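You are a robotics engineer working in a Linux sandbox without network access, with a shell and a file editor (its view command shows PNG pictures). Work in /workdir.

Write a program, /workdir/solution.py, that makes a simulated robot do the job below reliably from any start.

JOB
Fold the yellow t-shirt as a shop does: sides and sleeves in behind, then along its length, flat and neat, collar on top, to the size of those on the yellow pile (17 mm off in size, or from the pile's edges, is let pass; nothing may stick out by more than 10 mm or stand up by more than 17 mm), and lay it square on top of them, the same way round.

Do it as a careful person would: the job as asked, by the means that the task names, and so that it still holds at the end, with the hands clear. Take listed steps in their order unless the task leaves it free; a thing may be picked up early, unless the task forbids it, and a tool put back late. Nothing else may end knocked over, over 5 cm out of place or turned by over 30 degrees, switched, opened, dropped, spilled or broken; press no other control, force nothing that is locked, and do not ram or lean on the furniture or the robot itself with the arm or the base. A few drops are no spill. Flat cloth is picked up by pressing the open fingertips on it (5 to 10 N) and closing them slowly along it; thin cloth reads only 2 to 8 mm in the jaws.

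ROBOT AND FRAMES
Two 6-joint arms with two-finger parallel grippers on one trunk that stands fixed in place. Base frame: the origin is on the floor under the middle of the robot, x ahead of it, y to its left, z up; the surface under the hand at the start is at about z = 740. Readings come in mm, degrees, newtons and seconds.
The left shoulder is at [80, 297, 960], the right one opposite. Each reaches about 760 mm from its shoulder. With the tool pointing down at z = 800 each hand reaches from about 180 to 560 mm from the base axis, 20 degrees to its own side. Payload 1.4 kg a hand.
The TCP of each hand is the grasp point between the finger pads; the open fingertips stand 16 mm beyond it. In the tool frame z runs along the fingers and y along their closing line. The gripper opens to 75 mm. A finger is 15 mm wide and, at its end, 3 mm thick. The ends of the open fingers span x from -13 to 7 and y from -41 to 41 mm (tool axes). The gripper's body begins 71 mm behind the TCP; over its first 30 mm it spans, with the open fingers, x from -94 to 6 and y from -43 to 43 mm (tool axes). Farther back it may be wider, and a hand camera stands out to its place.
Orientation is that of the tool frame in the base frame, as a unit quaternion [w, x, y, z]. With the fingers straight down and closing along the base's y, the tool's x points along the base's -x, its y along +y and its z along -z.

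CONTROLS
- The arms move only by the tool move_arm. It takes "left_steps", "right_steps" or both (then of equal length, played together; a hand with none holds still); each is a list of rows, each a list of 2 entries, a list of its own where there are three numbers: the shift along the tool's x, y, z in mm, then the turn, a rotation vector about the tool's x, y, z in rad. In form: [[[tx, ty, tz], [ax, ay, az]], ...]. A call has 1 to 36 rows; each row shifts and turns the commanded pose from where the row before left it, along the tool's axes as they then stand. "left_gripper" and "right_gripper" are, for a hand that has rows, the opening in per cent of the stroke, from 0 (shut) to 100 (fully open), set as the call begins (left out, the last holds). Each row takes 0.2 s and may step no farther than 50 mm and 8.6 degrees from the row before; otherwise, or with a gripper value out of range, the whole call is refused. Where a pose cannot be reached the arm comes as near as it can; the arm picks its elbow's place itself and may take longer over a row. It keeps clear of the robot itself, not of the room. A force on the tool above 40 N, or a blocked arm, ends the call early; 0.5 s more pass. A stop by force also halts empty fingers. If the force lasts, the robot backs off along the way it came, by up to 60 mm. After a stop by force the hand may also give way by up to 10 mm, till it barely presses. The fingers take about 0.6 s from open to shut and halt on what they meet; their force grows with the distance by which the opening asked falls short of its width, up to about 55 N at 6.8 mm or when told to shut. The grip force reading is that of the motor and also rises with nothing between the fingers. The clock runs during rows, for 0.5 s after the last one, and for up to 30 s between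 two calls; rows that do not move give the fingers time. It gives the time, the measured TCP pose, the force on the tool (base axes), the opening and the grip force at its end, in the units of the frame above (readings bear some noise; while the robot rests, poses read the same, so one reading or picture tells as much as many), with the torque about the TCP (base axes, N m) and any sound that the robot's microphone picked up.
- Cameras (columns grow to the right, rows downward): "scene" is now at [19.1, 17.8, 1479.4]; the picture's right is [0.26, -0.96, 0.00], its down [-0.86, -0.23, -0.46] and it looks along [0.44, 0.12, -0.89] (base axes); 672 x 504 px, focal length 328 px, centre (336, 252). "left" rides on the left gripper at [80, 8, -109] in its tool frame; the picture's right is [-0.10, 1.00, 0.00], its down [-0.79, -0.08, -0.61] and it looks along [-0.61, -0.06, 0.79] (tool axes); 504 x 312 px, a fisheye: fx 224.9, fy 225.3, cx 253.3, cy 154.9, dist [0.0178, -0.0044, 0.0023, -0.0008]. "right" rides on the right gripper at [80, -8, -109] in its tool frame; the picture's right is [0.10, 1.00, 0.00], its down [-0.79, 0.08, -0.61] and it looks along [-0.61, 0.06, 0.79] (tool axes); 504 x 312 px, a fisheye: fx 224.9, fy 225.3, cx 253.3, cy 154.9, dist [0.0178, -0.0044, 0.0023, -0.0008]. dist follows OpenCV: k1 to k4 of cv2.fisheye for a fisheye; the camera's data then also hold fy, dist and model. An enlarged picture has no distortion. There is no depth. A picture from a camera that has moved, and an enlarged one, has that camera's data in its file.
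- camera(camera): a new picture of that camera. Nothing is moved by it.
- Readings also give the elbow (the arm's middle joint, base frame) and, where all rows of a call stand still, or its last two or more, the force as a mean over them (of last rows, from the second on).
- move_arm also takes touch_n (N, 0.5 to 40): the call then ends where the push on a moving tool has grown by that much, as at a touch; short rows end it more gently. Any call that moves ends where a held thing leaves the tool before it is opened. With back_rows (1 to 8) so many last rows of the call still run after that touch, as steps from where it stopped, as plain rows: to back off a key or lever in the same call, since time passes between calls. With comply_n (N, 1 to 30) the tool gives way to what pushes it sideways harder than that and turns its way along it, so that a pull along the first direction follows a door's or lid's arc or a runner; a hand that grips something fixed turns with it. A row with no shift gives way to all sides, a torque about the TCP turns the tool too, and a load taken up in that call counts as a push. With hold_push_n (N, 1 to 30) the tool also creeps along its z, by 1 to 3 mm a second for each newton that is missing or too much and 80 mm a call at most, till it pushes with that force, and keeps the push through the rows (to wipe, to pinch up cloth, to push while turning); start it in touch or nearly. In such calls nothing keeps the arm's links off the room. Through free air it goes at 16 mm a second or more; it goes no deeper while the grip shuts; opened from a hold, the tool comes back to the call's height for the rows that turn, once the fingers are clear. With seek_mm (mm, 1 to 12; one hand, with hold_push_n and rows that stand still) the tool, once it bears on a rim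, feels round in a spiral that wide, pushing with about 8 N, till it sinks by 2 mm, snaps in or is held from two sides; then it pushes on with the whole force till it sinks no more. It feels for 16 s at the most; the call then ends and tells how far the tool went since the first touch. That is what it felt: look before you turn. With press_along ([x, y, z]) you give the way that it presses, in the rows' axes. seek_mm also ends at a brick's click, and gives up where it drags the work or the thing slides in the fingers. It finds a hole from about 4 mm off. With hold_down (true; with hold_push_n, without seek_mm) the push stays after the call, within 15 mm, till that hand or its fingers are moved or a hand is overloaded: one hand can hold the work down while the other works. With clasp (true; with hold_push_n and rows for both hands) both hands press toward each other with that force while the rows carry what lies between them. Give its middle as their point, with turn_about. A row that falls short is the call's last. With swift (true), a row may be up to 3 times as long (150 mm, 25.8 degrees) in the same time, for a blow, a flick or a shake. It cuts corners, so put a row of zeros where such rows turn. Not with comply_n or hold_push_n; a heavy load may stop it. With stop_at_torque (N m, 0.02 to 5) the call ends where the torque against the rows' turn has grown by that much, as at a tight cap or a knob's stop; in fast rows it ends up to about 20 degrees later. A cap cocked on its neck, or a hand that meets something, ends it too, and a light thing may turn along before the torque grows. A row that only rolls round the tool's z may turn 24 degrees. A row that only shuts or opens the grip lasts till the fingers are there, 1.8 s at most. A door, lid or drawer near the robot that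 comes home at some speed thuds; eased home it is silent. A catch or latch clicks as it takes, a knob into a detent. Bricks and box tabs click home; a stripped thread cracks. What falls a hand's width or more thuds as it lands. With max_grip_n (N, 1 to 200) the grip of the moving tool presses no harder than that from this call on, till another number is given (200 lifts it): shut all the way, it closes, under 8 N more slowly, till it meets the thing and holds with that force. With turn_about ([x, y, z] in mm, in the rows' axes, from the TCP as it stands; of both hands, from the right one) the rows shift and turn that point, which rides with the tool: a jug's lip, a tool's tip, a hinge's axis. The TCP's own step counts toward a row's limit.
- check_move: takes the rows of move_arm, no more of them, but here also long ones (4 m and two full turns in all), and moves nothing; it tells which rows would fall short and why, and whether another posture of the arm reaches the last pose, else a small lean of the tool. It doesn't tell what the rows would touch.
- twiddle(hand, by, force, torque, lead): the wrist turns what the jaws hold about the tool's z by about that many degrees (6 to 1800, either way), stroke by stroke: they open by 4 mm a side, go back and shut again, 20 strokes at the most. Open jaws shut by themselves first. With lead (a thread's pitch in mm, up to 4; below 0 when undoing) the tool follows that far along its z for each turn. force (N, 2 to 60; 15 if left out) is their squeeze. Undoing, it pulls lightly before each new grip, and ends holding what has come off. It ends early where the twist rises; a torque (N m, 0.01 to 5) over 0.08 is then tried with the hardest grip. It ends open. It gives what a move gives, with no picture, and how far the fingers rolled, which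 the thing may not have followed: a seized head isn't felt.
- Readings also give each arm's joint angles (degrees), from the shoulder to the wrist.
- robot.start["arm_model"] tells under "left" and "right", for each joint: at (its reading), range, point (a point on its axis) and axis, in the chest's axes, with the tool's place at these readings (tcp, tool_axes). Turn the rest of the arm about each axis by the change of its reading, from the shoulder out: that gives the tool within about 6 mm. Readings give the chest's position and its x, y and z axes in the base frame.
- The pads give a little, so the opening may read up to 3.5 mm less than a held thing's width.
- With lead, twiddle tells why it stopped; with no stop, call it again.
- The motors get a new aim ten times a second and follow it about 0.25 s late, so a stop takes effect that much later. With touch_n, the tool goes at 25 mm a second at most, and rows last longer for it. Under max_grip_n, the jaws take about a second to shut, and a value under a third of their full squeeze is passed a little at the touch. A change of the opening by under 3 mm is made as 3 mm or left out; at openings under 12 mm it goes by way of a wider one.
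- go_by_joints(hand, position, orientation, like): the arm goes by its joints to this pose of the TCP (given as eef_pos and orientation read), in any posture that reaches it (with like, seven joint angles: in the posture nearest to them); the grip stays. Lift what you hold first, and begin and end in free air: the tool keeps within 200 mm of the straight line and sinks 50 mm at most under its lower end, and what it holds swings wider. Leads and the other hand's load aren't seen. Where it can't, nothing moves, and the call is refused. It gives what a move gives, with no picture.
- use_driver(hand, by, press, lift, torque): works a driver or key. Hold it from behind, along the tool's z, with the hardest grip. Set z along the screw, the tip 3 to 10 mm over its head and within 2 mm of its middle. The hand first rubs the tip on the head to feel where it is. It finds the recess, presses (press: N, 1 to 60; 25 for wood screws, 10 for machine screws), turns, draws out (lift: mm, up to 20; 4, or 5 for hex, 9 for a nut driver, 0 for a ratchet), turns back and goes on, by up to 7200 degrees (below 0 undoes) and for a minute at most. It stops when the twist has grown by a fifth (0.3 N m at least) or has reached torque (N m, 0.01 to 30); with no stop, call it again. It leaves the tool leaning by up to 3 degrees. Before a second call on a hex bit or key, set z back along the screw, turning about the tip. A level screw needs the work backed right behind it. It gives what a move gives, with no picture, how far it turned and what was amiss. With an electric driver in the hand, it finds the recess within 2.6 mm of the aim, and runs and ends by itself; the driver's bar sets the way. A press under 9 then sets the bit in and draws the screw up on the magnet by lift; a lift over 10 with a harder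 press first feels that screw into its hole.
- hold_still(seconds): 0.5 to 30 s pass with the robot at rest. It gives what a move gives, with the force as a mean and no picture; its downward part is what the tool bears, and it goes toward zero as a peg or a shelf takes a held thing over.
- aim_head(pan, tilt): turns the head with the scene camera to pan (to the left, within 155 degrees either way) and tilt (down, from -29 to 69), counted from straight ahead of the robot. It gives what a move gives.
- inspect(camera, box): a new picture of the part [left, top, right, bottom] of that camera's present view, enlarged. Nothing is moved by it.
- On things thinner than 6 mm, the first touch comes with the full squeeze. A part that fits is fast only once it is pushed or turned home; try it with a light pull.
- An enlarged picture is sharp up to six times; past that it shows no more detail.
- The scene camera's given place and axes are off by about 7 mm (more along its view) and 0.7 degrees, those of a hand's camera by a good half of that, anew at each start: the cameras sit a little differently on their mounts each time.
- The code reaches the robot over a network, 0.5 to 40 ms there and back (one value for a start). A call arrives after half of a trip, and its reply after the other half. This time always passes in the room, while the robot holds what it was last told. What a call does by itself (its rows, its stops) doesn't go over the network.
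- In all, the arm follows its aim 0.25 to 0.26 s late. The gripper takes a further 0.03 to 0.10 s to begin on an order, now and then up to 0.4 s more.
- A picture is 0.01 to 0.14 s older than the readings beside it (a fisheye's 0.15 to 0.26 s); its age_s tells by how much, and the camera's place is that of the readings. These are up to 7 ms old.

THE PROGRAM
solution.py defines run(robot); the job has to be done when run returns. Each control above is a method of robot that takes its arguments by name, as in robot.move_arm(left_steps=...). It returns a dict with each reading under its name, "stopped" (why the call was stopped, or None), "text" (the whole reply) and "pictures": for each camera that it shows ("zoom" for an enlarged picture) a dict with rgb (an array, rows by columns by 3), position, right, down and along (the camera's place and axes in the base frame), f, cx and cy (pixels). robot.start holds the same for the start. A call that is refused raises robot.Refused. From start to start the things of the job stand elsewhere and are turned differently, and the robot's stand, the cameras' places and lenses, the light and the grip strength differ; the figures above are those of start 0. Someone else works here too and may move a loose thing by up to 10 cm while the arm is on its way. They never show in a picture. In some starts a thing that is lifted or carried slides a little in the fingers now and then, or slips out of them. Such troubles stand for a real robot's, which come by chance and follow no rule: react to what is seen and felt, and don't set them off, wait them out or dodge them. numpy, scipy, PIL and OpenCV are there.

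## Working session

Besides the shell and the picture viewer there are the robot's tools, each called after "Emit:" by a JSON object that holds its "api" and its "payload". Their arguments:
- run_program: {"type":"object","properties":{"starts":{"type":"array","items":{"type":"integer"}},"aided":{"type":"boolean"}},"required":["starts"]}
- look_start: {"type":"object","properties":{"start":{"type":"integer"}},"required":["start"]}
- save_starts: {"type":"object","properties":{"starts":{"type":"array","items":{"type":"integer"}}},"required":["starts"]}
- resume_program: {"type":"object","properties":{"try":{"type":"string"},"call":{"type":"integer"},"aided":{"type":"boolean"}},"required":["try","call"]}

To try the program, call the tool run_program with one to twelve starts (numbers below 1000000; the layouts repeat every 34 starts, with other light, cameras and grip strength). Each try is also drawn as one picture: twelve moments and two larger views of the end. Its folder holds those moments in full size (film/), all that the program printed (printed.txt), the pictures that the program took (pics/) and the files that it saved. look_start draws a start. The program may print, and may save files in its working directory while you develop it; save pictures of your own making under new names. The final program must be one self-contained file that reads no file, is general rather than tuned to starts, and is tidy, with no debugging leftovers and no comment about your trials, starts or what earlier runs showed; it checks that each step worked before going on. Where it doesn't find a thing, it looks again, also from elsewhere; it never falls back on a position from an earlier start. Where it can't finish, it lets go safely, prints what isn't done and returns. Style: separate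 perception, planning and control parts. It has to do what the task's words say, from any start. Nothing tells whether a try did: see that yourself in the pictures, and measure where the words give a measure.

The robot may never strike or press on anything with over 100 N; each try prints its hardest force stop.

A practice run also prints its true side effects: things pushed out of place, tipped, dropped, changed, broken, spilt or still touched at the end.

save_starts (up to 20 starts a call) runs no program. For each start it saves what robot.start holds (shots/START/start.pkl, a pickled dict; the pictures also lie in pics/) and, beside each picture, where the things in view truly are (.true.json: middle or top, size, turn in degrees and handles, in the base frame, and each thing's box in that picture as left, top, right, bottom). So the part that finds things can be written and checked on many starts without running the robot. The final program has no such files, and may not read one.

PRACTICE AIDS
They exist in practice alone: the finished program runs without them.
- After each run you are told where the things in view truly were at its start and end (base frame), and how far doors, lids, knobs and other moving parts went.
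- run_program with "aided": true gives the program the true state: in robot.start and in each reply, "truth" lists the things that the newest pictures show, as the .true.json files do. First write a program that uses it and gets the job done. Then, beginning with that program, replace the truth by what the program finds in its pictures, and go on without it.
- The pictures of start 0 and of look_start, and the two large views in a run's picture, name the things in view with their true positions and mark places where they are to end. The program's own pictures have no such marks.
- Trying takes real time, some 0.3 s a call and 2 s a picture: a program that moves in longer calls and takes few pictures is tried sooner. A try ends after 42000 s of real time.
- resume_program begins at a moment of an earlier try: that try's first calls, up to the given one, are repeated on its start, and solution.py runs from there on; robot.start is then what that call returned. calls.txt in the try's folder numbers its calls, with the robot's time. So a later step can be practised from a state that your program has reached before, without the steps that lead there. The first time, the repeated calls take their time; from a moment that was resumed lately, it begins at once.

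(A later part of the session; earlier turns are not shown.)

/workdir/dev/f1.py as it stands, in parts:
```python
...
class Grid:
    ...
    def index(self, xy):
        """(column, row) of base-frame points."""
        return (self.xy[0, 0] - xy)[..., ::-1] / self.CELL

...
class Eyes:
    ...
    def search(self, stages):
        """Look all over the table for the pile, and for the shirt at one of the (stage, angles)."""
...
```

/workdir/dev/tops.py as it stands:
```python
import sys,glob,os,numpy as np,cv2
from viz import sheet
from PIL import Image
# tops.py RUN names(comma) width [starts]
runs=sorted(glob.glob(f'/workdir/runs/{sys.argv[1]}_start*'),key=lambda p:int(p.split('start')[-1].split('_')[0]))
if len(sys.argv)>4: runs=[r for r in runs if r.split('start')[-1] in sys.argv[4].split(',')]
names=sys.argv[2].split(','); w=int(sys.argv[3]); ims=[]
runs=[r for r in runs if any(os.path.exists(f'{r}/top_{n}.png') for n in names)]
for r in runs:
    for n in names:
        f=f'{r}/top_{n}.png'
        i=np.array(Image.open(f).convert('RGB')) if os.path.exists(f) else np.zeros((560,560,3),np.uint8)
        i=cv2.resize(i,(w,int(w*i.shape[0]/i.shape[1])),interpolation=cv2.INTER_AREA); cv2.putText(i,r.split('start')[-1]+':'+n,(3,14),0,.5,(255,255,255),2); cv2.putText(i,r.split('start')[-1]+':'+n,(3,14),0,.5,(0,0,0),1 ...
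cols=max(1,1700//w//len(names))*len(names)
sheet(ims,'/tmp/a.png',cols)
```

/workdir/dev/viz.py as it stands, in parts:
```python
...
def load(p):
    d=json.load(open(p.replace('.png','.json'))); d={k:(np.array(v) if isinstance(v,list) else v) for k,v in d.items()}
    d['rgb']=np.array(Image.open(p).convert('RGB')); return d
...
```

View /tmp/a.png

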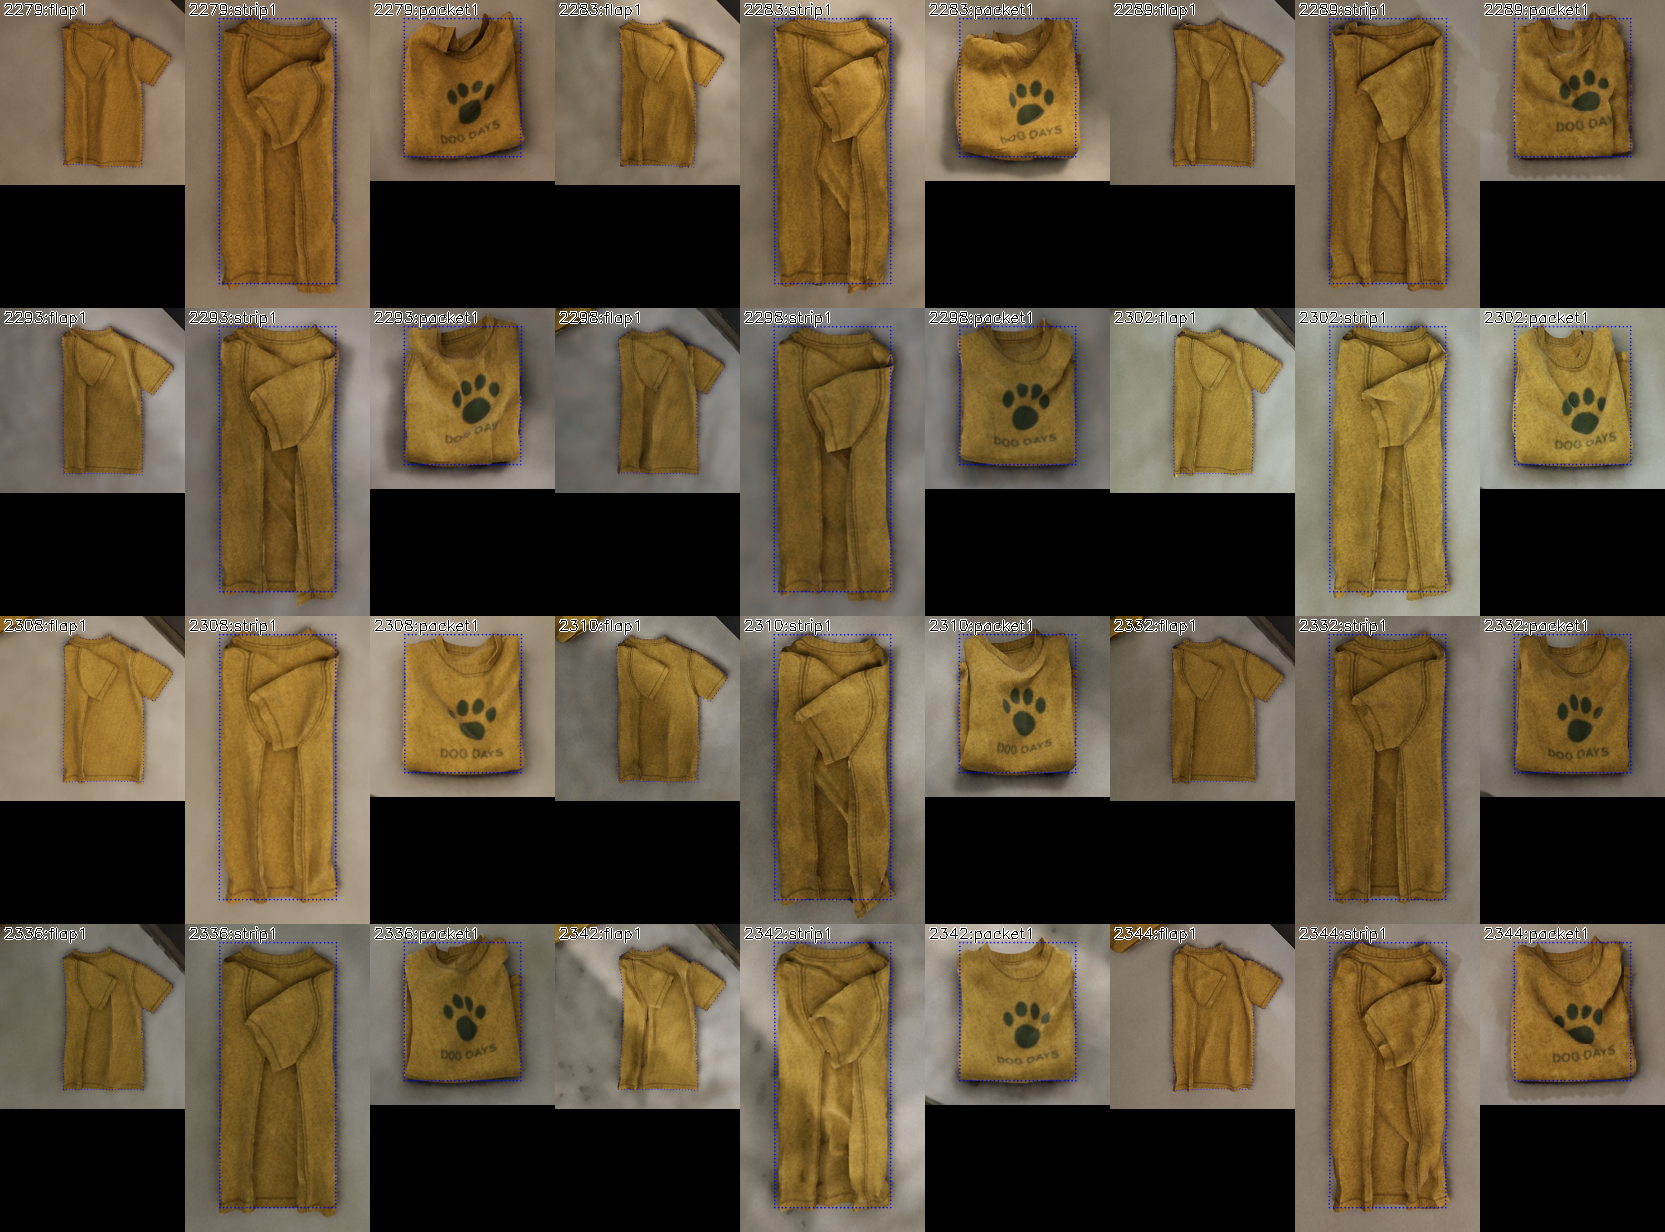

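```bash
cd /workdir/dev; for s in 2283 2279 2289; do echo == $s; sed -n '/^folded on both/,/^folded:/p' ../runs/034_start$s/log.txt | grep -vE "sees|TRUTH|hard|new cloth|area" | cut -c1-230; done; grep -c . /dev/null; for r in 030 031 032 033 034; do for d in ../runs/${r}_start*; do n=$(sed -n '/^folded on both/,/^folded:/p' $d/log.txt | grep MISSED | tr -d '\n '); o=$(sed -n '/^folded on both/,/^folded:/p' $d/log.txt | grep landed | head -1 | sed 's/array//g' ); t=$(grep -B3 -m1 '^folded:' $d/log.txt | grep -oE 'TRUTH top [0-9]+' | tail -1); echo "$(basename $d) $t $n $o"; done; done | cut -c1-200
```

```text
== 2283
folded on both sides: at [664.2 257.7] -132.0 shift [ -4.2 -27.5] 4.2 left [83. 86. 87. 89. 88. 87. 86. 87. 88.] right [-80. -86. -90. -88. -86. -85. -84. -90. -89.] end 434 width 174 [401. 413. 431. 425. 423. 423. 425. 428. 436. 
[press 7 []] t=139.8 real=2100 gap=41
    l tip=[342.   11.2 740. ] e=[-3.8  0.5 -2. ] h/l/t=-42/34/6 F=10.4 o=54.3
    r tip=[445.4 -94.9 735.9] e=[ 0.5 -0.4 -0.1] h/l/t=136/15/-3 F=10.3 o=54.0
  left touch: off -5.0
  right touch: off -8.1
  landed {'left': (array([ 7.9,  8. , -2.8]), 2.3, 11.8), 'right': (array([ 5.4,  0.8, -4.7]), 3.8, 10.1)}
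  edges [ -1.7 -20.8   3.6] share 0.75
[laid] t=151.7 real=2461 gap=52
    l tip=[422.  155.  793.2] e=[-2.   2.6 -1.8] h/l/t=-61/33/-0 F=0.5 o=2.3
    r tip=[491.4  18.9 789.7] e=[ 1.6  3.8 -5.3] h/l/t=119/26/-1 F=-0.1 o=3.4
folded: at [316.6   9.5] 34.5 shift [22.4  1.5] 5.9 left [ 87.  96.  99. 101. 101. 100.  98.  94.  87.] right [ -96. -100.  -99.  -98.  -99.  -98.  -99. -101.  -88.] end 222 width 198 [217. 220. 223. 213. 204. 197. 199. 201. 197. 
== 2279
folded on both sides: at [677.2 236.2] -134.0 shift [  1.8 -13.2] 2.2 left [86. 90. 90. 89. 90. 89. 89. 89. 89.] right [-91. -92. -90. -89. -89. -87. -88. -90. -90.] end 430 width 178 [402. 421. 418. 417. 416. 418. 422. 428. 424. 
[press 12 []] t=127.5 real=1623 gap=39
    l tip=[344.3   0.2 739.8] e=[-3.4  4.   2.8] h/l/t=-45/35/6 F=14.0 o=54.0
    r tip=[ 455.1 -103.   734.1] e=[ 3.9 -3.5  3.1] h/l/t=135/14/-3 F=7.0 o=53.5
  left touch: off -5.2
  right touch: off -9.9
  landed {'left': (array([ 5.2, 11.2, -4.6]), 1.7, 10.0), 'right': (array([15. ,  1.4, -3. ]), 3.6, 5.8)}
  MISSED ['left']
[press 2 []] t=135.3 real=1851 gap=43
    l tip=[348.1   6.1 740.9] e=[-5.8  9.  -1.1] h/l/t=-45/37/7 F=15.7 o=59.4
  left touch: off -4.1
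  landed {'left': (array([-0.4, 13.4, -5. ]), 2.2, 9.0)}
  edges [ -1.1 -12.1   2.1] share 0.66
[laid] t=147.2 real=2191 gap=47
    l tip=[435.8 134.  793.2] e=[-1.6  1.1 -1.8] h/l/t=-66/33/-1 F=0.4 o=1.4
    r tip=[486.8  -8.8 792.4] e=[ 1.9  0.3 -2.6] h/l/t=115/25/-1 F=-0.1 o=3.6
folded: at [306.1   2.9] 22.4 shift [12.8  9.9] -1.9 left [94. 95. 96. 95. 96. 96. 96. 92. 94.] right [-59. -98. -96. -94. -95. -94. -95. -94. -82.] end 233 width 190 [183. 232. 219. 229. 204. 195. 210. 211. 217. 210.]
== 2289
folded on both sides: at [680.  246.4] -135.5 shift [ -6.6 -15. ] 1.9 left [92. 93. 91. 91. 89. 87. 84. 84. 87.] right [-92. -93. -94. -90. -86. -84. -84. -86. -89.] end 430 width 177 [410. 420. 432. 424. 419. 417. 417. 417. 417. 
[press 12 []] t=141.6 real=1964 gap=51
    l tip=[341.7  20.4 741.2] e=[-0.9  5.  -0.8] h/l/t=-45/32/5 F=11.1 o=53.6
    r tip=[447.7 -83.3 735.7] e=[ 1.6 -1.2  4.7] h/l/t=134/25/-3 F=11.1 o=54.0
  left touch: off -3.8
  right touch: off -8.3
  landed {'left': (array([15.1, 13.8, -3. ]), 3.0, 12.8), 'right': (array([11.3,  4.9, -4.3]), 5.9, 11.2)}
  edges [ -2.  -13.1   1.3] share 0.82
[laid] t=153.2 real=2357 gap=57
    l tip=[444.  152.9 792.4] e=[ 1.   4.1 -2.6] h/l/t=-64/33/-0 F=0.2 o=3.0
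    r tip=[486.7   5.2 793.1] e=[ 1.8  2.6 -1.9] h/l/t=117/26/-1 F=0.8 o=5.2
folded: at [323.3  23.4] 20.3 shift [32.9 14.2] -5.3 left [92. 94. 96. 95. 95. 95. 93. 91. 90.] right [-94. -94. -95. -95. -96. -94. -93. -93. -81.] end 231 width 189 [173. 227. 226. 232. 219. 213. 207. 213. 225. 216.]
0
030_start1040 TRUTH top 776    landed {'left': (([11.2,  5.6, -6.3]), 2.7, 11.3), 'right': (([13.3,  0.8, -1.9]), 3.6, 7.6)}
030_start1078 TRUTH top 784    landed {'left': (([ 9.6,  7.3, -5.8]), 2.2, 10.4), 'right': (([ 8.6,  2.4, -5. ]), 4.0, 11.2)}
030_start1118 TRUTH top 784    landed {'left': (([ 8.8,  8. , -6.1]), 2.4, 11.4), 'right': (([10.8,  8.1, -0.9]), 4.5, 7.3)}
030_start1154 TRUTH top 784    landed {'left': (([13. , 11.7, -2.8]), 3.8, 13.0), 'right': (([ 8.9,  4. , -0. ]), 5.3, 10.6)}
030_start1170 TRUTH top 787    landed {'left': (([18.3,  5.9, -1.3]), 3.6, 8.4), 'right': (([ 9.9,  4.6, -3.1]), 4.1, 12.7)}
030_start1200 TRUTH top 798    landed {'left': (([10.8,  1.3,  1.1]), 2.7, 8.4), 'right': (([11.3,  2.1, -7.2]), 3.5, 13.1)}
030_start1231 TRUTH top 783    landed {'left': (([ 5.6,  6.6, -5.6]), 2.5, 10.8), 'right': (([ 8.4,  5.8, -3.9]), 4.4, 6.5)}
030_start1258 TRUTH top 781    landed {'left': (([12.9, 10.1, -7.3]), 1.8, 12.8), 'right': (([10.5,  4.5, -2.9]), 3.9, 9.4)}
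030_start1309 TRUTH top 779    landed {'left': (([11.8,  2.1, -3. ]), 3.0, 8.0), 'right': (([14.6,  8.1, -2.8]), 4.6, 8.3)}
030_start1331 TRUTH top 785    landed {'left': (([ 8.1, 11.7, -4.4]), 3.5, 9.7), 'right': (([ 7.9, -1.2, -4.9]), 3.1, 8.8)}
030_start1376 TRUTH top 783    landed {'left': (([ 5. ,  9. , -2.2]), 2.5, 11.2), 'right': (([ 6.6, -1. , -4.2]), 3.8, 11.0)}
030_start1413 TRUTH top 796    landed {'left': (([ 7.5,  2.4, -3.3]), 1.9, 11.5), 'right': (([11. ,  2.4, -2.9]), 4.2, 8.1)}
031_start1430 TRUTH top 788    landed {'left': (([ 7. ,  4.8, -6.4]), 3.6, 11.2), 'right': (([4.7, 3.1, 0.8]), 4.2, 6.8)}
031_start1481 TRUTH top 779    landed {'left': (([ 8.4,  6. , -2.8]), 2.9, 7.8), 'right': (([ 6.4,  6.4, -1.7]), 4.3, 8.9)}
031_start1516 TRUTH top 781    landed {'left': (([14.4, 13.5, -4.5]), 3.8, 10.3), 'right': (([11.8,  5.7, -4.4]), 3.8, 10.3)}
031_start1554 TRUTH top 784    landed {'left': (([14.5,  9.7, -5.6]), 3.1, 10.7), 'right': (([15.5,  3.9, -3.6]), 3.7, 11.7)}
031_start1594 TRUTH top 786    landed {'left': (([ 7.6,  9.2, -4. ]), 3.3, 11.2), 'right': (([11.3,  4.6, -5. ]), 5.2, 9.7)}
031_start1630 TRUTH top 782    landed {'left': (([13.3,  6.9, -3.7]), 3.0, 11.0), 'right': (([11. ,  6.5, -0.9]), 4.0, 10.9)}
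031_start1658 TRUTH top 779    landed {'left': (([ 9.7,  5.4, -0.1]), 3.5, 11.2), 'right': (([ 4.1,  1.4, -5.1]), 3.9, 9.6)}
031_start1676 TRUTH top 786    landed {'left': (([14.4,  6.2, -3.8]), 4.1, 8.9), 'right': (([ 9.7,  6.1, -1.1]), 4.1, 10.8)}
031_start1712 TRUTH top 792    landed {'left': (([12.9,  9.8, -2.2]), 4.0, 11.8), 'right': (([-0.2, -9.7, -8.3]), 3.4, 9.6)}
031_start1762 TRUTH top 792    landed {'left': (([ 8.1,  3.7, -5. ]), 3.2, 10.3), 'right': (([13.1,  4.3, -2.3]), 3.8, 10.9)}
031_start1777 TRUTH top 784    landed {'left': (([13.5,  9.4, -4.4]), 3.5, 10.1), 'right': (([14.3,  6.5, -3.9]), 4.4, 9.3)}
031_start1829 TRUTH top 794    landed {'left': (([18.2,  8.7, -5.6]), 2.2, 13.2), 'right': (([12.7,  4.4, -3.8]), 4.4, 11.3)}
032_start1837 TRUTH top 779    landed {'left': (([12.6, 11.1, -4.7]), 2.6, 11.8), 'right': (([ 4.2,  2.9, -2.7]), 3.9, 8.9)}
032_start1873 TRUTH top 780    landed {'left': (([10.6,  8.9, -4.6]), 3.3, 11.7), 'right': (([13.9,  5.2, -3.3]), 4.2, 6.0)}
032_start1908 TRUTH top 783    landed {'left': (([ 9.5,  7.2, -3.5]), 2.9, 13.3), 'right': (([ 9.7,  2.6, -3.3]), 4.1, 11.9)}
032_start1944 TRUTH top 811 MISSED['left']   landed {'left': (([-10.6,   1.2,  -8. ]), 0.0, 14.7), 'right': (([10.8,  4.7, -2.7]), 4.5, 10.3)}
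032_start1980 TRUTH top 800    landed {'left': (([13.4,  4.8, -4.8]), 3.3, 11.5), 'right': (([10.7,  4.2, -2.8]), 4.2, 10.0)}
032_start2017 TRUTH top 782    landed {'left': (([11. ,  2.3, -2.2]), 3.0, 9.5), 'right': (([ 4.3, -2.6, -5.6]), 3.8, 10.1)}
032_start2053 TRUTH top 791    landed {'left': (([19.4,  1.6, -5.5]), 4.7, 10.2), 'right': (([ 7.9,  5. , -3.7]), 4.3, 9.8)}
032_start2089 TRUTH top 800    landed {'left': (([17.8, 12.7, -1.6]), 3.7, 11.5), 'right': (([ 7.8,  4.5, -2.7]), 4.1, 11.7)}
032_start2126 TRUTH top 805    landed {'left': (([12.4,  7.4, -6.4]), 2.6, 12.6), 'right': (([10.2,  6.9, -2.9]), 4.4, 6.7)}
032_start2163 TRUTH top 780    landed {'left': (([13.8,  4.8, -4.9]), 4.8, 10.9), 'right': (([11.1,  3.3, -4.5]), 3.7, 9.0)}
032_start2198 TRUTH top 780    landed {'left': (([11.4,  5.6, -3.7]), 2.5, 12.0), 'right': (([10. ,  3.8, -3.4]), 4.7, 11.7)}
032_start2233 TRUTH top 783    landed {'left': (([14.4, 13.1, -3. ]), 3.2, 11.4), 'right': (([ 8.6,  6.3, -2.1]), 5.2, 11.6)}
033_start2244 TRUTH top 785 MISSED['left']   landed {'left': (([ 9. ,  8.3, -7.1]), 2.1, 12.2), 'right': (([10.5,  5.2, -2.3]), 4.2, 7.7)}
033_start2246 TRUTH top 793    landed {'left': (([13. , 10.2, -6.1]), 3.2, 10.7), 'right': (([10.2,  4.5, -2.2]), 5.0, 7.3)}
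033_start2259 TRUTH top 787    landed {'left': (([12.1, 13.6, -1.2]), 2.5, 12.0), 'right': (([10.3,  5.1, -0.4]), 4.0, 10.8)}
033_start2264 TRUTH top 788    landed {'left': (([14.7, 12.5, -5.1]), 3.4, 11.4), 'right': (([11.1,  6.8, -2.5]), 4.6, 11.6)}
033_start2265 TRUTH top 781    landed {'left': (([10. ,  9.3, -5.8]), 3.4, 11.7), 'right': (([10.2,  6.5, -4.3]), 3.8, 8.8)}
033_start2268 TRUTH top 781    landed {'left': (([17.6,  6.8, -3.9]), 3.9, 10.8), 'right': (([10.4,  2.7, -5.2]), 3.8, 11.2)}
033_start2269 TRUTH top 795 MISSED['left']   landed {'left': (([ 2.1, 10.3, -5.9]), 1.9, 10.3), 'right': (([ 8.7,  3.7, -2.8]), 4.8, 11.0)}
033_start2273 TRUTH top 783    landed {'left': (([17.5, 14.9, -2.3]), 2.2, 12.0), 'right': (([ 6.8, -0.7, -2.1]), 3.2, 7.7)}
033_start2274 TRUTH top 793    landed {'left': (([15. , 12.1, -5.9]), 3.5, 13.0), 'right': (([ 7.7,  2.6, -4.5]), 4.3, 8.5)}
033_start2275 TRUTH top 785    landed {'left': (([12.6,  9.9, -2.3]), 3.8, 11.5), 'right': (([11.3,  3.7, -3. ]), 4.6, 9.8)}
033_start2276 TRUTH top 787    landed {'left': (([12.9, 12.2, -4.5]), 4.5, 12.7), 'right': (([ 7.4,  0.4, -3.6]), 3.9, 8.0)}
033_start2277 TRUTH top 784    landed {'left': (([15.7, 10.1, -2.7]), 4.5, 10.2), 'right': (([10.2,  5. , -4.4]), 4.5, 9.6)}
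034_start2279 TRUTH top 802 MISSED['left']   landed {'left': (([ 5.2, 11.2, -4.6]), 1.7, 10.0), 'right': (([15. ,  1.4, -3. ]), 3.6, 5.8)}
034_start2283 TRUTH top 794    landed {'left': (([ 7.9,  8. , -2.8]), 2.3, 11.8), 'right': (([ 5.4,  0.8, -4.7]), 3.8, 10.1)}
034_start2289 TRUTH top 784    landed {'left': (([15.1, 13.8, -3. ]), 3.0, 12.8), 'right': (([11.3,  4.9, -4.3]), 5.9, 11.2)}
034_start2293 TRUTH top 786    landed {'left': (([11.2, 13.2, -2.6]), 3.1, 12.0), 'right': (([ 6.5,  2.5, -0.7]), 4.2, 11.7)}
034_start2298 TRUTH top 781    landed {'left': (([20. ,  7.1, -3.4]), 3.6, 11.6), 'right': (([ 9. ,  6.6, -2.8]), 4.1, 10.6)}
034_start2302 TRUTH top 784    landed {'left': (([ 9.4,  6.7, -4.8]), 3.2, 11.0), 'right': (([ 5.2, -0.3, -5.1]), 3.4, 8.9)}
034_start2308 TRUTH top 783    landed {'left': (([15.4,  3.6, -2.7]), 3.0, 11.1), 'right': (([10.6,  4.7, -3.4]), 3.9, 10.3)}
034_start2310 TRUTH top 784    landed {'left': (([13.8,  6.6, -5.4]), 2.6, 12.9), 'right': (([12.2,  4.4, -3.7]), 4.8, 6.6)}
034_start2332 TRUTH top 789 MISSED['left']MISSED['left']   landed {'left': (([-14.1,  -2.4,  -6.3]), 0.0, 14.3), 'right': (([11.4,  6.8, -1. ]), 4.9, 7.2)}
034_start2336 TRUTH top 781    landed {'left': (([17. , 10.7, -4.6]), 3.8, 10.4), 'right': (([10.8,  5.5, -3. ]), 4.3, 7.4)}
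034_start2342 TRUTH top 777    landed {'left': (([ 9.7,  2.1, -2.8]), 3.4, 10.0), 'right': (([ 9.5,  4. , -2.6]), 3.8, 8.9)}
034_start2344 TRUTH top 782    landed {'left': (([15.9,  5. , -2.7]), 4.1, 12.0), 'right': (([11. ,  3.9, -3.2]), 4.3, 11.0)}
```

```bash
cd /workdir/dev; python3 - <<'E'
import pickle,glob
s=pickle.load(open('/workdir/runs/034_start2279/survey1.pkl','rb'))
print(s['truth'])
E
for r in 030 031 032 033; do python3 ends.py $r | awk '/^==/{if(l)print n, l; n=$2; l=""} /^   top/{l=$0} END{print n,l}' | cut -c1-190; done
```

```text
{'shirt': {'name': 'yellow t-shirt', 'centre': [362.0, -422.0, 794.0], 'corners': [[258.0, -342.0, 794.0], [271.0, -517.0, 801.0], [479.0, -515.0, 781.0], [452.0, -325.0, 794.0]], 'top_z': 817.0, 'own_corners': [[453.0, -371.0, 791.0], [433.0, -439.0, 788.0], [419.0, -377.0, 802.0], [324.0, -372.0, 792.0]], 'lies_open': 0.29, 'neck': [480.0, -413.0, 783.0]}, 'top': ([373.0, -417.0, 771.0], 1.0, 0), 'bottom': ([383.0, -413.0, 750.0], -1.0, 0)}
030_start1040    top 35 mid 10 c [-8. 29.] corners (-104,-66,8) (111,-72,-3) (101,120,1) (-109,113,25) neck [119.  26.] 0 | survey [8, 0, 0] slab [  4. -18.] -1
030_start1078    top 41 mid 11 c [-16.   5.] corners (-107,-99,13) (99,-96,11) (90,91,11) (-115,93,16) neck [105.  -5.] 1 | survey [6, -1, -3] slab [ 4. -8.] -4
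030_start1118    top 41 mid 12 c [-8.  8.] corners (-89,-89,23) (103,-91,-2) (94,95,15) (-115,88,16) neck [114.   4.] 1 | survey [10, -4, -2] slab [ 0. -4.] -1
030_start1154    top 38 mid 9 c [ 8. -3.] corners (-95,-100,14) (142,-72,-18) (106,101,-1) (-83,76,1) neck [123.  12.] -23 | survey [9, -6, 1] slab [0. 0.] 0
030_start1170    top 33 mid 4 c [-5. 39.] corners (-104,-76,21) (112,-67,5) (94,132,-4) (-86,145,-11) neck [131.  27.] -13 | survey [11, 8, 1] slab [ -3. -15.] 1
030_start1231    top 39 mid 12 c [-10.   5.] corners (-103,-89,9) (123,-84,-4) (99,100,0) (-118,89,15) neck [122.  15.] -6 | survey [1, 4, 0] slab [0. 0.] 0
030_start1258    top 40 mid 13 c [-11.   2.] corners (-105,-78,15) (86,-109,-1) (106,64,10) (-99,93,12) neck [107. -33.] 2 | survey [6, 2, 0] slab [0. 0.] 0
030_start1309    top 37 mid 11 c [-17.   7.] corners (-103,-94,24) (112,-65,10) (80,110,9) (-119,83,18) neck [107.  12.] 1 | survey [0, 3, 1] slab [0. 0.] 0
030_start1331    top 37 mid 12 c [-9.  1.] corners (-106,-92,13) (105,-88,-3) (92,98,11) (-114,82,13) neck [111.  -3.] 1 | survey [5, -3, -1] slab [-2. -2.] 0
030_start1376    top 34 mid 12 c [-9. -2.] corners (-95,-98,15) (103,-88,9) (90,98,0) (-109,74,13) neck [99. -4.] 4 | survey [4, -6, 1] slab [0. 0.] 0
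030_start1413    top 47 mid 8 c [4. 8.] corners (-105,-117,-1) (131,-88,-24) (111,104,-10) (-90,97,22) neck [134.  19.] -21 | survey [-9, -6, -4] slab [-13.   0.] 2
031_start1430    top 33 mid 11 c [-9.  7.] corners (-115,-81,14) (88,-103,-2) (94,103,17) (-104,99,20) neck [109. -16.] 1 | survey [-2, 8, -2] slab [0. 0.] 0
031_start1481    top 35 mid 11 c [-15.  10.] corners (-123,-69,13) (94,-92,5) (111,71,9) (-111,102,13) neck [109.  -3.] 1 | survey [-6, 6, -1] slab [0. 0.] 0
031_start1516    top 40 mid 13 c [-16.   2.] corners (-113,-89,25) (92,-103,-6) (76,93,12) (-117,93,19) neck [104.  -8.] 1 | survey [-5, 3, 4] slab [ 2. -3.] 0
031_start1554    top 43 mid 13 c [-14.   8.] corners (-102,-92,25) (96,-93,3) (92,99,18) (-107,98,13) neck [102.   6.] 1 | survey [-4, 5, 2] slab [ 2. -4.] 0
031_start1594    top 46 mid 14 c [-18.   5.] corners (-106,-79,26) (91,-96,10) (100,79,20) (-114,89,15) neck [100. -12.] 1 | survey [-4, 1, 1] slab [ 2. -5.] 2
031_start1630    top 46 mid 14 c [-14.  -1.] corners (-96,-97,17) (102,-85,1) (93,69,16) (-118,85,26) neck [81.  9.] 2 | survey [-7, 1, -3] slab [ 0. -1.] 0
031_start1658    top 36 mid 13 c [-14.  10.] corners (-114,-74,5) (85,-91,15) (98,78,24) (-98,98,7) neck [100.  -9.] 1 | survey [1, 3, -4] slab [0. 0.] 0
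031_start1676    top 41 mid 12 c [-20.   9.] corners (-116,-79,21) (84,-94,3) (78,104,19) (-113,82,24) neck [93. -6.] 1 | survey [-8, 5, 3] slab [0. 0.] 0
031_start1712    top 40 mid 14 c [-12.  14.] corners (-117,-77,16) (94,-92,0) (92,100,31) (-108,97,13) neck [103.  -6.] 1 | survey [-6, 2, -4] slab [0. 0.] 0
031_start1762    top 44 mid 13 c [-8.  1.] corners (-98,-103,15) (101,-97,3) (88,91,24) (-95,87,20) neck [113. -12.] 1 | survey [2, 1, 2] slab [0. 0.] 0
031_start1777    top 35 mid 11 c [-14.  11.] corners (-109,-86,15) (99,-86,4) (88,97,10) (-112,107,3) neck [110.   1.] 1 | survey [-2, 7, 1] slab [0. 0.] 0
031_start1829    top 42 mid 12 c [-11.  10.] corners (-106,-81,25) (82,-90,1) (93,93,28) (-99,104,8) neck [97. -9.] 1 | survey [1, 4, -2] slab [0. 0.] 0
032_start1837    top 35 mid 12 c [-3.  8.] corners (-97,-87,10) (103,-92,5) (89,97,21) (-100,94,9) neck [113.   5.] 1 | survey [6, 1, -1] slab [0. 0.] 0
032_start1873    top 33 mid 10 c [-12.   8.] corners (-109,-90,8) (101,-100,-2) (95,96,18) (-110,106,10) neck [112. -25.] 1 | survey [0, 9, 1] slab [0. 0.] 0
032_start1908    top 31 mid 11 c [-4.  2.] corners (-104,-87,14) (100,-110,-5) (110,72,8) (-106,97,12) neck [117. -14.] 0 | survey [5, 7, 1] slab [0. 0.] 0
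032_start1944    top 36 mid 12 c [-8.  2.] corners (-113,-83,7) (103,-99,-7) (102,86,17) (-105,97,9) neck [117.  -9.] -2 | survey [4, -3, -2] slab [0. 0.] 0
032_start1980    top 36 mid 10 c [-15.  13.] corners (-115,-72,24) (85,-95,-2) (93,107,16) (-113,102,10) neck [104.  -2.] 1 | survey [-9, 10, -1] slab [0. 0.] 0
032_start2017    top 41 mid 12 c [-10.  16.] corners (-103,-78,16) (98,-96,1) (107,82,22) (-107,103,5) neck [110.  10.] 1 | survey [0, 10, -1] slab [-1. -0.] 0
032_start2053    top 32 mid 11 c [-16.   9.] corners (-122,-79,11) (94,-92,-2) (108,90,19) (-115,100,14) neck [105.  31.] 1 | survey [-1, 10, -1] slab [0. 0.] 0
032_start2089    top 39 mid 10 c [-25.  13.] corners (-120,-79,18) (85,-108,1) (81,87,24) (-122,105,0) neck [94. -9.] 1 | survey [2, -7, -5] slab [0. 0.] 0
032_start2126    top 38 mid 12 c [0. 3.] corners (-100,-91,9) (103,-101,-2) (119,84,10) (-93,100,13) neck [120.   2.] -10 | survey [0, 2, 1] slab [0. 1.] 1
032_start2163    top 37 mid 12 c [-3. 19.] corners (-97,-77,1) (120,-64,4) (84,128,10) (-98,105,14) neck [114.  23.] 0 | survey [4, 6, 2] slab [ -6. -10.] -3
032_start2198    top 41 mid 12 c [-14.   2.] corners (-118,-84,6) (81,-108,-10) (109,73,14) (-97,102,14) neck [106. -29.] 1 | survey [-6, 3, -4] slab [0. 0.] 0
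032_start2233    top 36 mid 11 c [-7.  5.] corners (-108,-85,18) (99,-105,0) (98,92,18) (-112,95,12) neck [114.  -7.] 1 | survey [2, 4, 3] slab [0. 0.] 0
033_start2244    top 37 mid 11 c [-13.   3.] corners (-111,-87,6) (96,-100,4) (106,74,21) (-106,96,12) neck [109. -12.] 1 | survey [3, 1, -4] slab [0. 0.] 0
033_start2246    top 42 mid 12 c [-15.   5.] corners (-111,-96,10) (96,-99,3) (92,100,18) (-112,93,21) neck [109.  -1.] 1 | survey [-4, 1, -3] slab [0. 0.] 0
033_start2259    top 42 mid 11 c [-8.  5.] corners (-110,-84,15) (111,-95,-2) (86,111,-1) (-97,90,18) neck [122.   3.] -6 | survey [3, 0, 1] slab [-0. -1.] 0
033_start2264    top 49 mid 11 c [-27.  36.] corners (-121,-44,-1) (90,-71,1) (74,114,7) (-125,126,8) neck [83. 19.] 1 | survey [1, -6, 6] slab [ 20. -29.] 5
033_start2265    top 42 mid 13 c [-11.  12.] corners (-102,-81,22) (82,-87,8) (92,99,5) (-103,99,6) neck [97.  5.] 6 | survey [-1, 1, 0] slab [0. 0.] 0
033_start2268    top 43 mid 12 c [-5.  7.] corners (-99,-80,3) (114,-83,-3) (87,107,13) (-105,99,17) neck [111.  14.] 2 | survey [7, 3, 1] slab [ 1. -3.] 1
033_start2269    top 39 mid 13 c [-11.   0.] corners (-103,-92,13) (89,-96,4) (78,95,5) (-106,85,20) neck [ 99. -20.] 4 | survey [0, -3, 0] slab [0. 0.] 0
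033_start2273    top 42 mid 11 c [-10.   5.] corners (-109,-87,13) (93,-91,14) (90,103,0) (-104,91,11) neck [97.  6.] 5 | survey [3, 4, 3] slab [-1. -1.] -1
033_start2274    top 41 mid 13 c [-1.  3.] corners (-96,-90,9) (112,-88,16) (101,93,9) (-101,91,18) neck [108.  -5.] 1 | survey [7, 4, -3] slab [0. 0.] 0
033_start2275    top 41 mid 12 c [-13.   2.] corners (-111,-93,22) (100,-90,-2) (85,90,32) (-109,87,24) neck [102.  14.] 1 | survey [-1, -5, 1] slab [0. 0.] 0
033_start2276    top 46 mid 14 c [-9. -7.] corners (-112,-91,4) (95,-118,9) (83,86,33) (-94,96,26) neck [ 92. -30.] 1 | survey [-4, -1, -4] slab [0. 0.] 1
033_start2277    top 29 mid 11 c [-8.  4.] corners (-120,-81,9) (105,-99,0) (108,85,11) (-97,101,13) neck [113.  -1.] 1 | survey [2, 3, 1] slab [0. 0.] 0
```

```bash
cd /workdir/dev; cat > t67.py <<'E'
import glob,re,ast,numpy as np
rows=[]
for d in sorted(glob.glob('/workdir/runs/03[1-4]_start*')):
    T=None; r={'n':d[-13:]}; 
    for l in open(d+'/log.txt'):
        m=re.match(r'\s+TRUTH top (\d+) centre (\[.*?\])',l)
        if m: T=(int(m.group(1)),ast.literal_eval(m.group(2))[2])
        if l.startswith('folded on one side') and 'flap' not in r: r['flap']=T[0]-740; r['flapm']=T[1]-740
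        if l.startswith('folded on both') and 'strip' not in r: r['strip']=T[0]-740; r['stripm']=T[1]-740; r['w']=int(re.search(r'width (\d+)',l).group(1))
        if l.startswith('folded:'): r.setdefault('p1',T[0]-740); r['p2']=T[0]-740; r['pm']=T[1]-740; r['len']=int(re.search(r'end (\d+)',l).group(1))
        if l.startswith('SURVEY'): r.setdefault('s1',T[0]-782); r.setdefault('s1m',T[1]-782); r['end']=T[0]-782; r['ns']=r.get('ns',0)+1
    if 'end' in r: rows.append(r)
K=['flap','flapm','strip','stripm','w','p1','p2','pm','len','s1','s1m','end','ns']
print(K)
for r in sorted(rows,key=lambda r:r['s1']): print(r['n'],[r[k] for k in K])
A=np.array([[r[k] for k in K] for r in rows if int(r['n'][-4:])%34 not in (20,24,30,32)],float)
print(len(A),dict(zip(K,np.corrcoef(A.T)[K.index('s1')].round(2))))
E
python3 t67.py
```

```text
['flap', 'flapm', 'strip', 'stripm', 'w', 'p1', 'p2', 'pm', 'len', 's1', 's1m', 'end', 'ns']
033_start2277 [21, 4, 24, 6, 180, 44, 39, 13, 231, 29, 11, 29, 1]
034_start2308 [29, 6, 28, 8, 179, 43, 41, 13, 223, 30, -2, 30, 2]
032_start2053 [25, 5, 39, 8, 175, 51, 41, 13, 248, 32, 11, 32, 1]
034_start2302 [30, 5, 31, 8, 173, 44, 41, 13, 229, 32, 0, 29, 5]
032_start1873 [24, 5, 34, 7, 182, 40, 44, 13, 222, 33, 10, 33, 1]
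034_start2344 [26, 5, 34, 8, 182, 42, 39, 13, 229, 33, 5, 37, 2]
032_start1908 [32, 5, 27, 7, 178, 43, 48, 14, 227, 34, 11, 31, 2]
034_start2298 [29, 6, 29, 8, 177, 41, 40, 14, 235, 34, 1, 45, 3]
034_start2332 [23, 5, 25, 7, 179, 49, 43, 14, 231, 34, 0, 44, 2]
034_start2342 [29, 6, 30, 8, 174, 37, 39, 13, 232, 34, 3, 37, 5]
031_start1481 [29, 5, 25, 7, 181, 39, 39, 13, 236, 35, 11, 35, 2]
032_start1837 [29, 5, 28, 7, 178, 39, 39, 13, 229, 35, 12, 35, 1]
032_start2126 [25, 5, 30, 7, 185, 65, 64, 15, 212, 35, 11, 38, 2]
033_start2246 [29, 6, 38, 8, 188, 53, 47, 13, 234, 35, 11, 42, 2]
034_start2279 [28, 6, 34, 7, 178, 62, 44, 14, 227, 35, 12, 35, 1]
034_start2289 [28, 6, 35, 8, 177, 44, 44, 14, 236, 35, 12, 35, 1]
034_start2336 [23, 5, 24, 7, 183, 41, 38, 13, 233, 35, -2, 31, 3]
031_start1658 [25, 4, 37, 7, 173, 39, 39, 14, 230, 36, 13, 36, 1]
031_start1777 [23, 5, 30, 8, 176, 44, 43, 14, 228, 36, 11, 35, 2]
031_start1829 [32, 7, 33, 8, 176, 54, 47, 15, 232, 36, 12, 42, 2]
032_start1944 [25, 5, 24, 7, 182, 71, 71, 16, 225, 36, 12, 36, 1]
032_start2198 [28, 5, 28, 8, 176, 40, 39, 14, 226, 36, 12, 41, 2]
032_start2233 [31, 5, 33, 7, 182, 43, 41, 13, 233, 36, 11, 36, 1]
032_start1980 [31, 5, 28, 7, 184, 60, 59, 14, 236, 37, 11, 36, 2]
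032_start2163 [23, 5, 28, 8, 181, 40, 42, 14, 223, 37, 12, 37, 1]
033_start2244 [25, 5, 26, 7, 182, 45, 45, 14, 228, 37, 11, 37, 1]
034_start2293 [27, 5, 34, 8, 180, 46, 47, 15, 236, 37, 12, 37, 1]
034_start2310 [26, 5, 33, 8, 178, 44, 41, 14, 232, 38, 9, 38, 2]
033_start2269 [28, 5, 33, 8, 169, 55, 44, 15, 219, 39, 13, 39, 1]
033_start2275 [26, 5, 34, 7, 186, 45, 44, 14, 237, 39, 13, 41, 3]
031_start1516 [27, 6, 37, 8, 178, 41, 44, 14, 233, 40, 13, 40, 1]
031_start1676 [28, 6, 34, 8, 180, 46, 46, 14, 235, 40, 13, 41, 3]
031_start1712 [29, 5, 38, 8, 169, 52, 48, 15, 238, 40, 14, 40, 1]
032_start2089 [27, 5, 31, 7, 182, 60, 46, 14, 230, 40, 12, 39, 4]
031_start1430 [27, 6, 31, 7, 184, 48, 40, 12, 230, 41, 12, 33, 4]
032_start2017 [25, 5, 43, 8, 176, 42, 42, 13, 231, 41, 12, 41, 1]
033_start2274 [29, 5, 40, 8, 179, 53, 48, 14, 223, 41, 13, 41, 1]
033_start2259 [27, 5, 35, 7, 177, 47, 46, 13, 241, 42, 11, 42, 1]
033_start2265 [29, 6, 31, 8, 178, 41, 48, 15, 221, 42, 13, 42, 1]
033_start2273 [26, 5, 35, 8, 175, 43, 45, 14, 219, 42, 11, 42, 1]
031_start1554 [27, 6, 26, 7, 179, 44, 44, 13, 231, 43, 13, 43, 1]
033_start2268 [30, 5, 30, 8, 181, 41, 37, 12, 234, 43, 12, 43, 1]
031_start1762 [29, 6, 34, 8, 181, 52, 51, 14, 223, 44, 13, 44, 1]
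031_start1594 [28, 5, 29, 7, 173, 46, 45, 14, 231, 46, 14, 46, 1]
031_start1630 [29, 6, 26, 7, 181, 42, 41, 14, 232, 46, 14, 46, 1]
033_start2276 [36, 6, 35, 8, 181, 47, 46, 15, 216, 46, 14, 46, 1]
033_start2264 [26, 5, 28, 7, 188, 48, 43, 12, 236, 49, 11, 49, 1]
034_start2283 [29, 7, 32, 8, 174, 54, 53, 14, 217, 50, 12, 50, 1]
32 {'flap': np.float64(0.26), 'flapm': np.float64(0.48), 'strip': np.float64(0.27), 'stripm': np.float64(0.42), 'w': np.float64(-0.21), 'p1': np.float64(0.09), 'p2': np.float64(0.18), 'pm': np.float64(0.13), 'len': np.float64(-0.27), 's1': np.float64(1.0), 's1m': np.float64(0.45), 'end': np.float64(0.82), 'ns': np.float64(0.08)}
```

```bash
cd /workdir; cd dev; python3 tops.py 034 flap1 420
```

```text
(no output)
```

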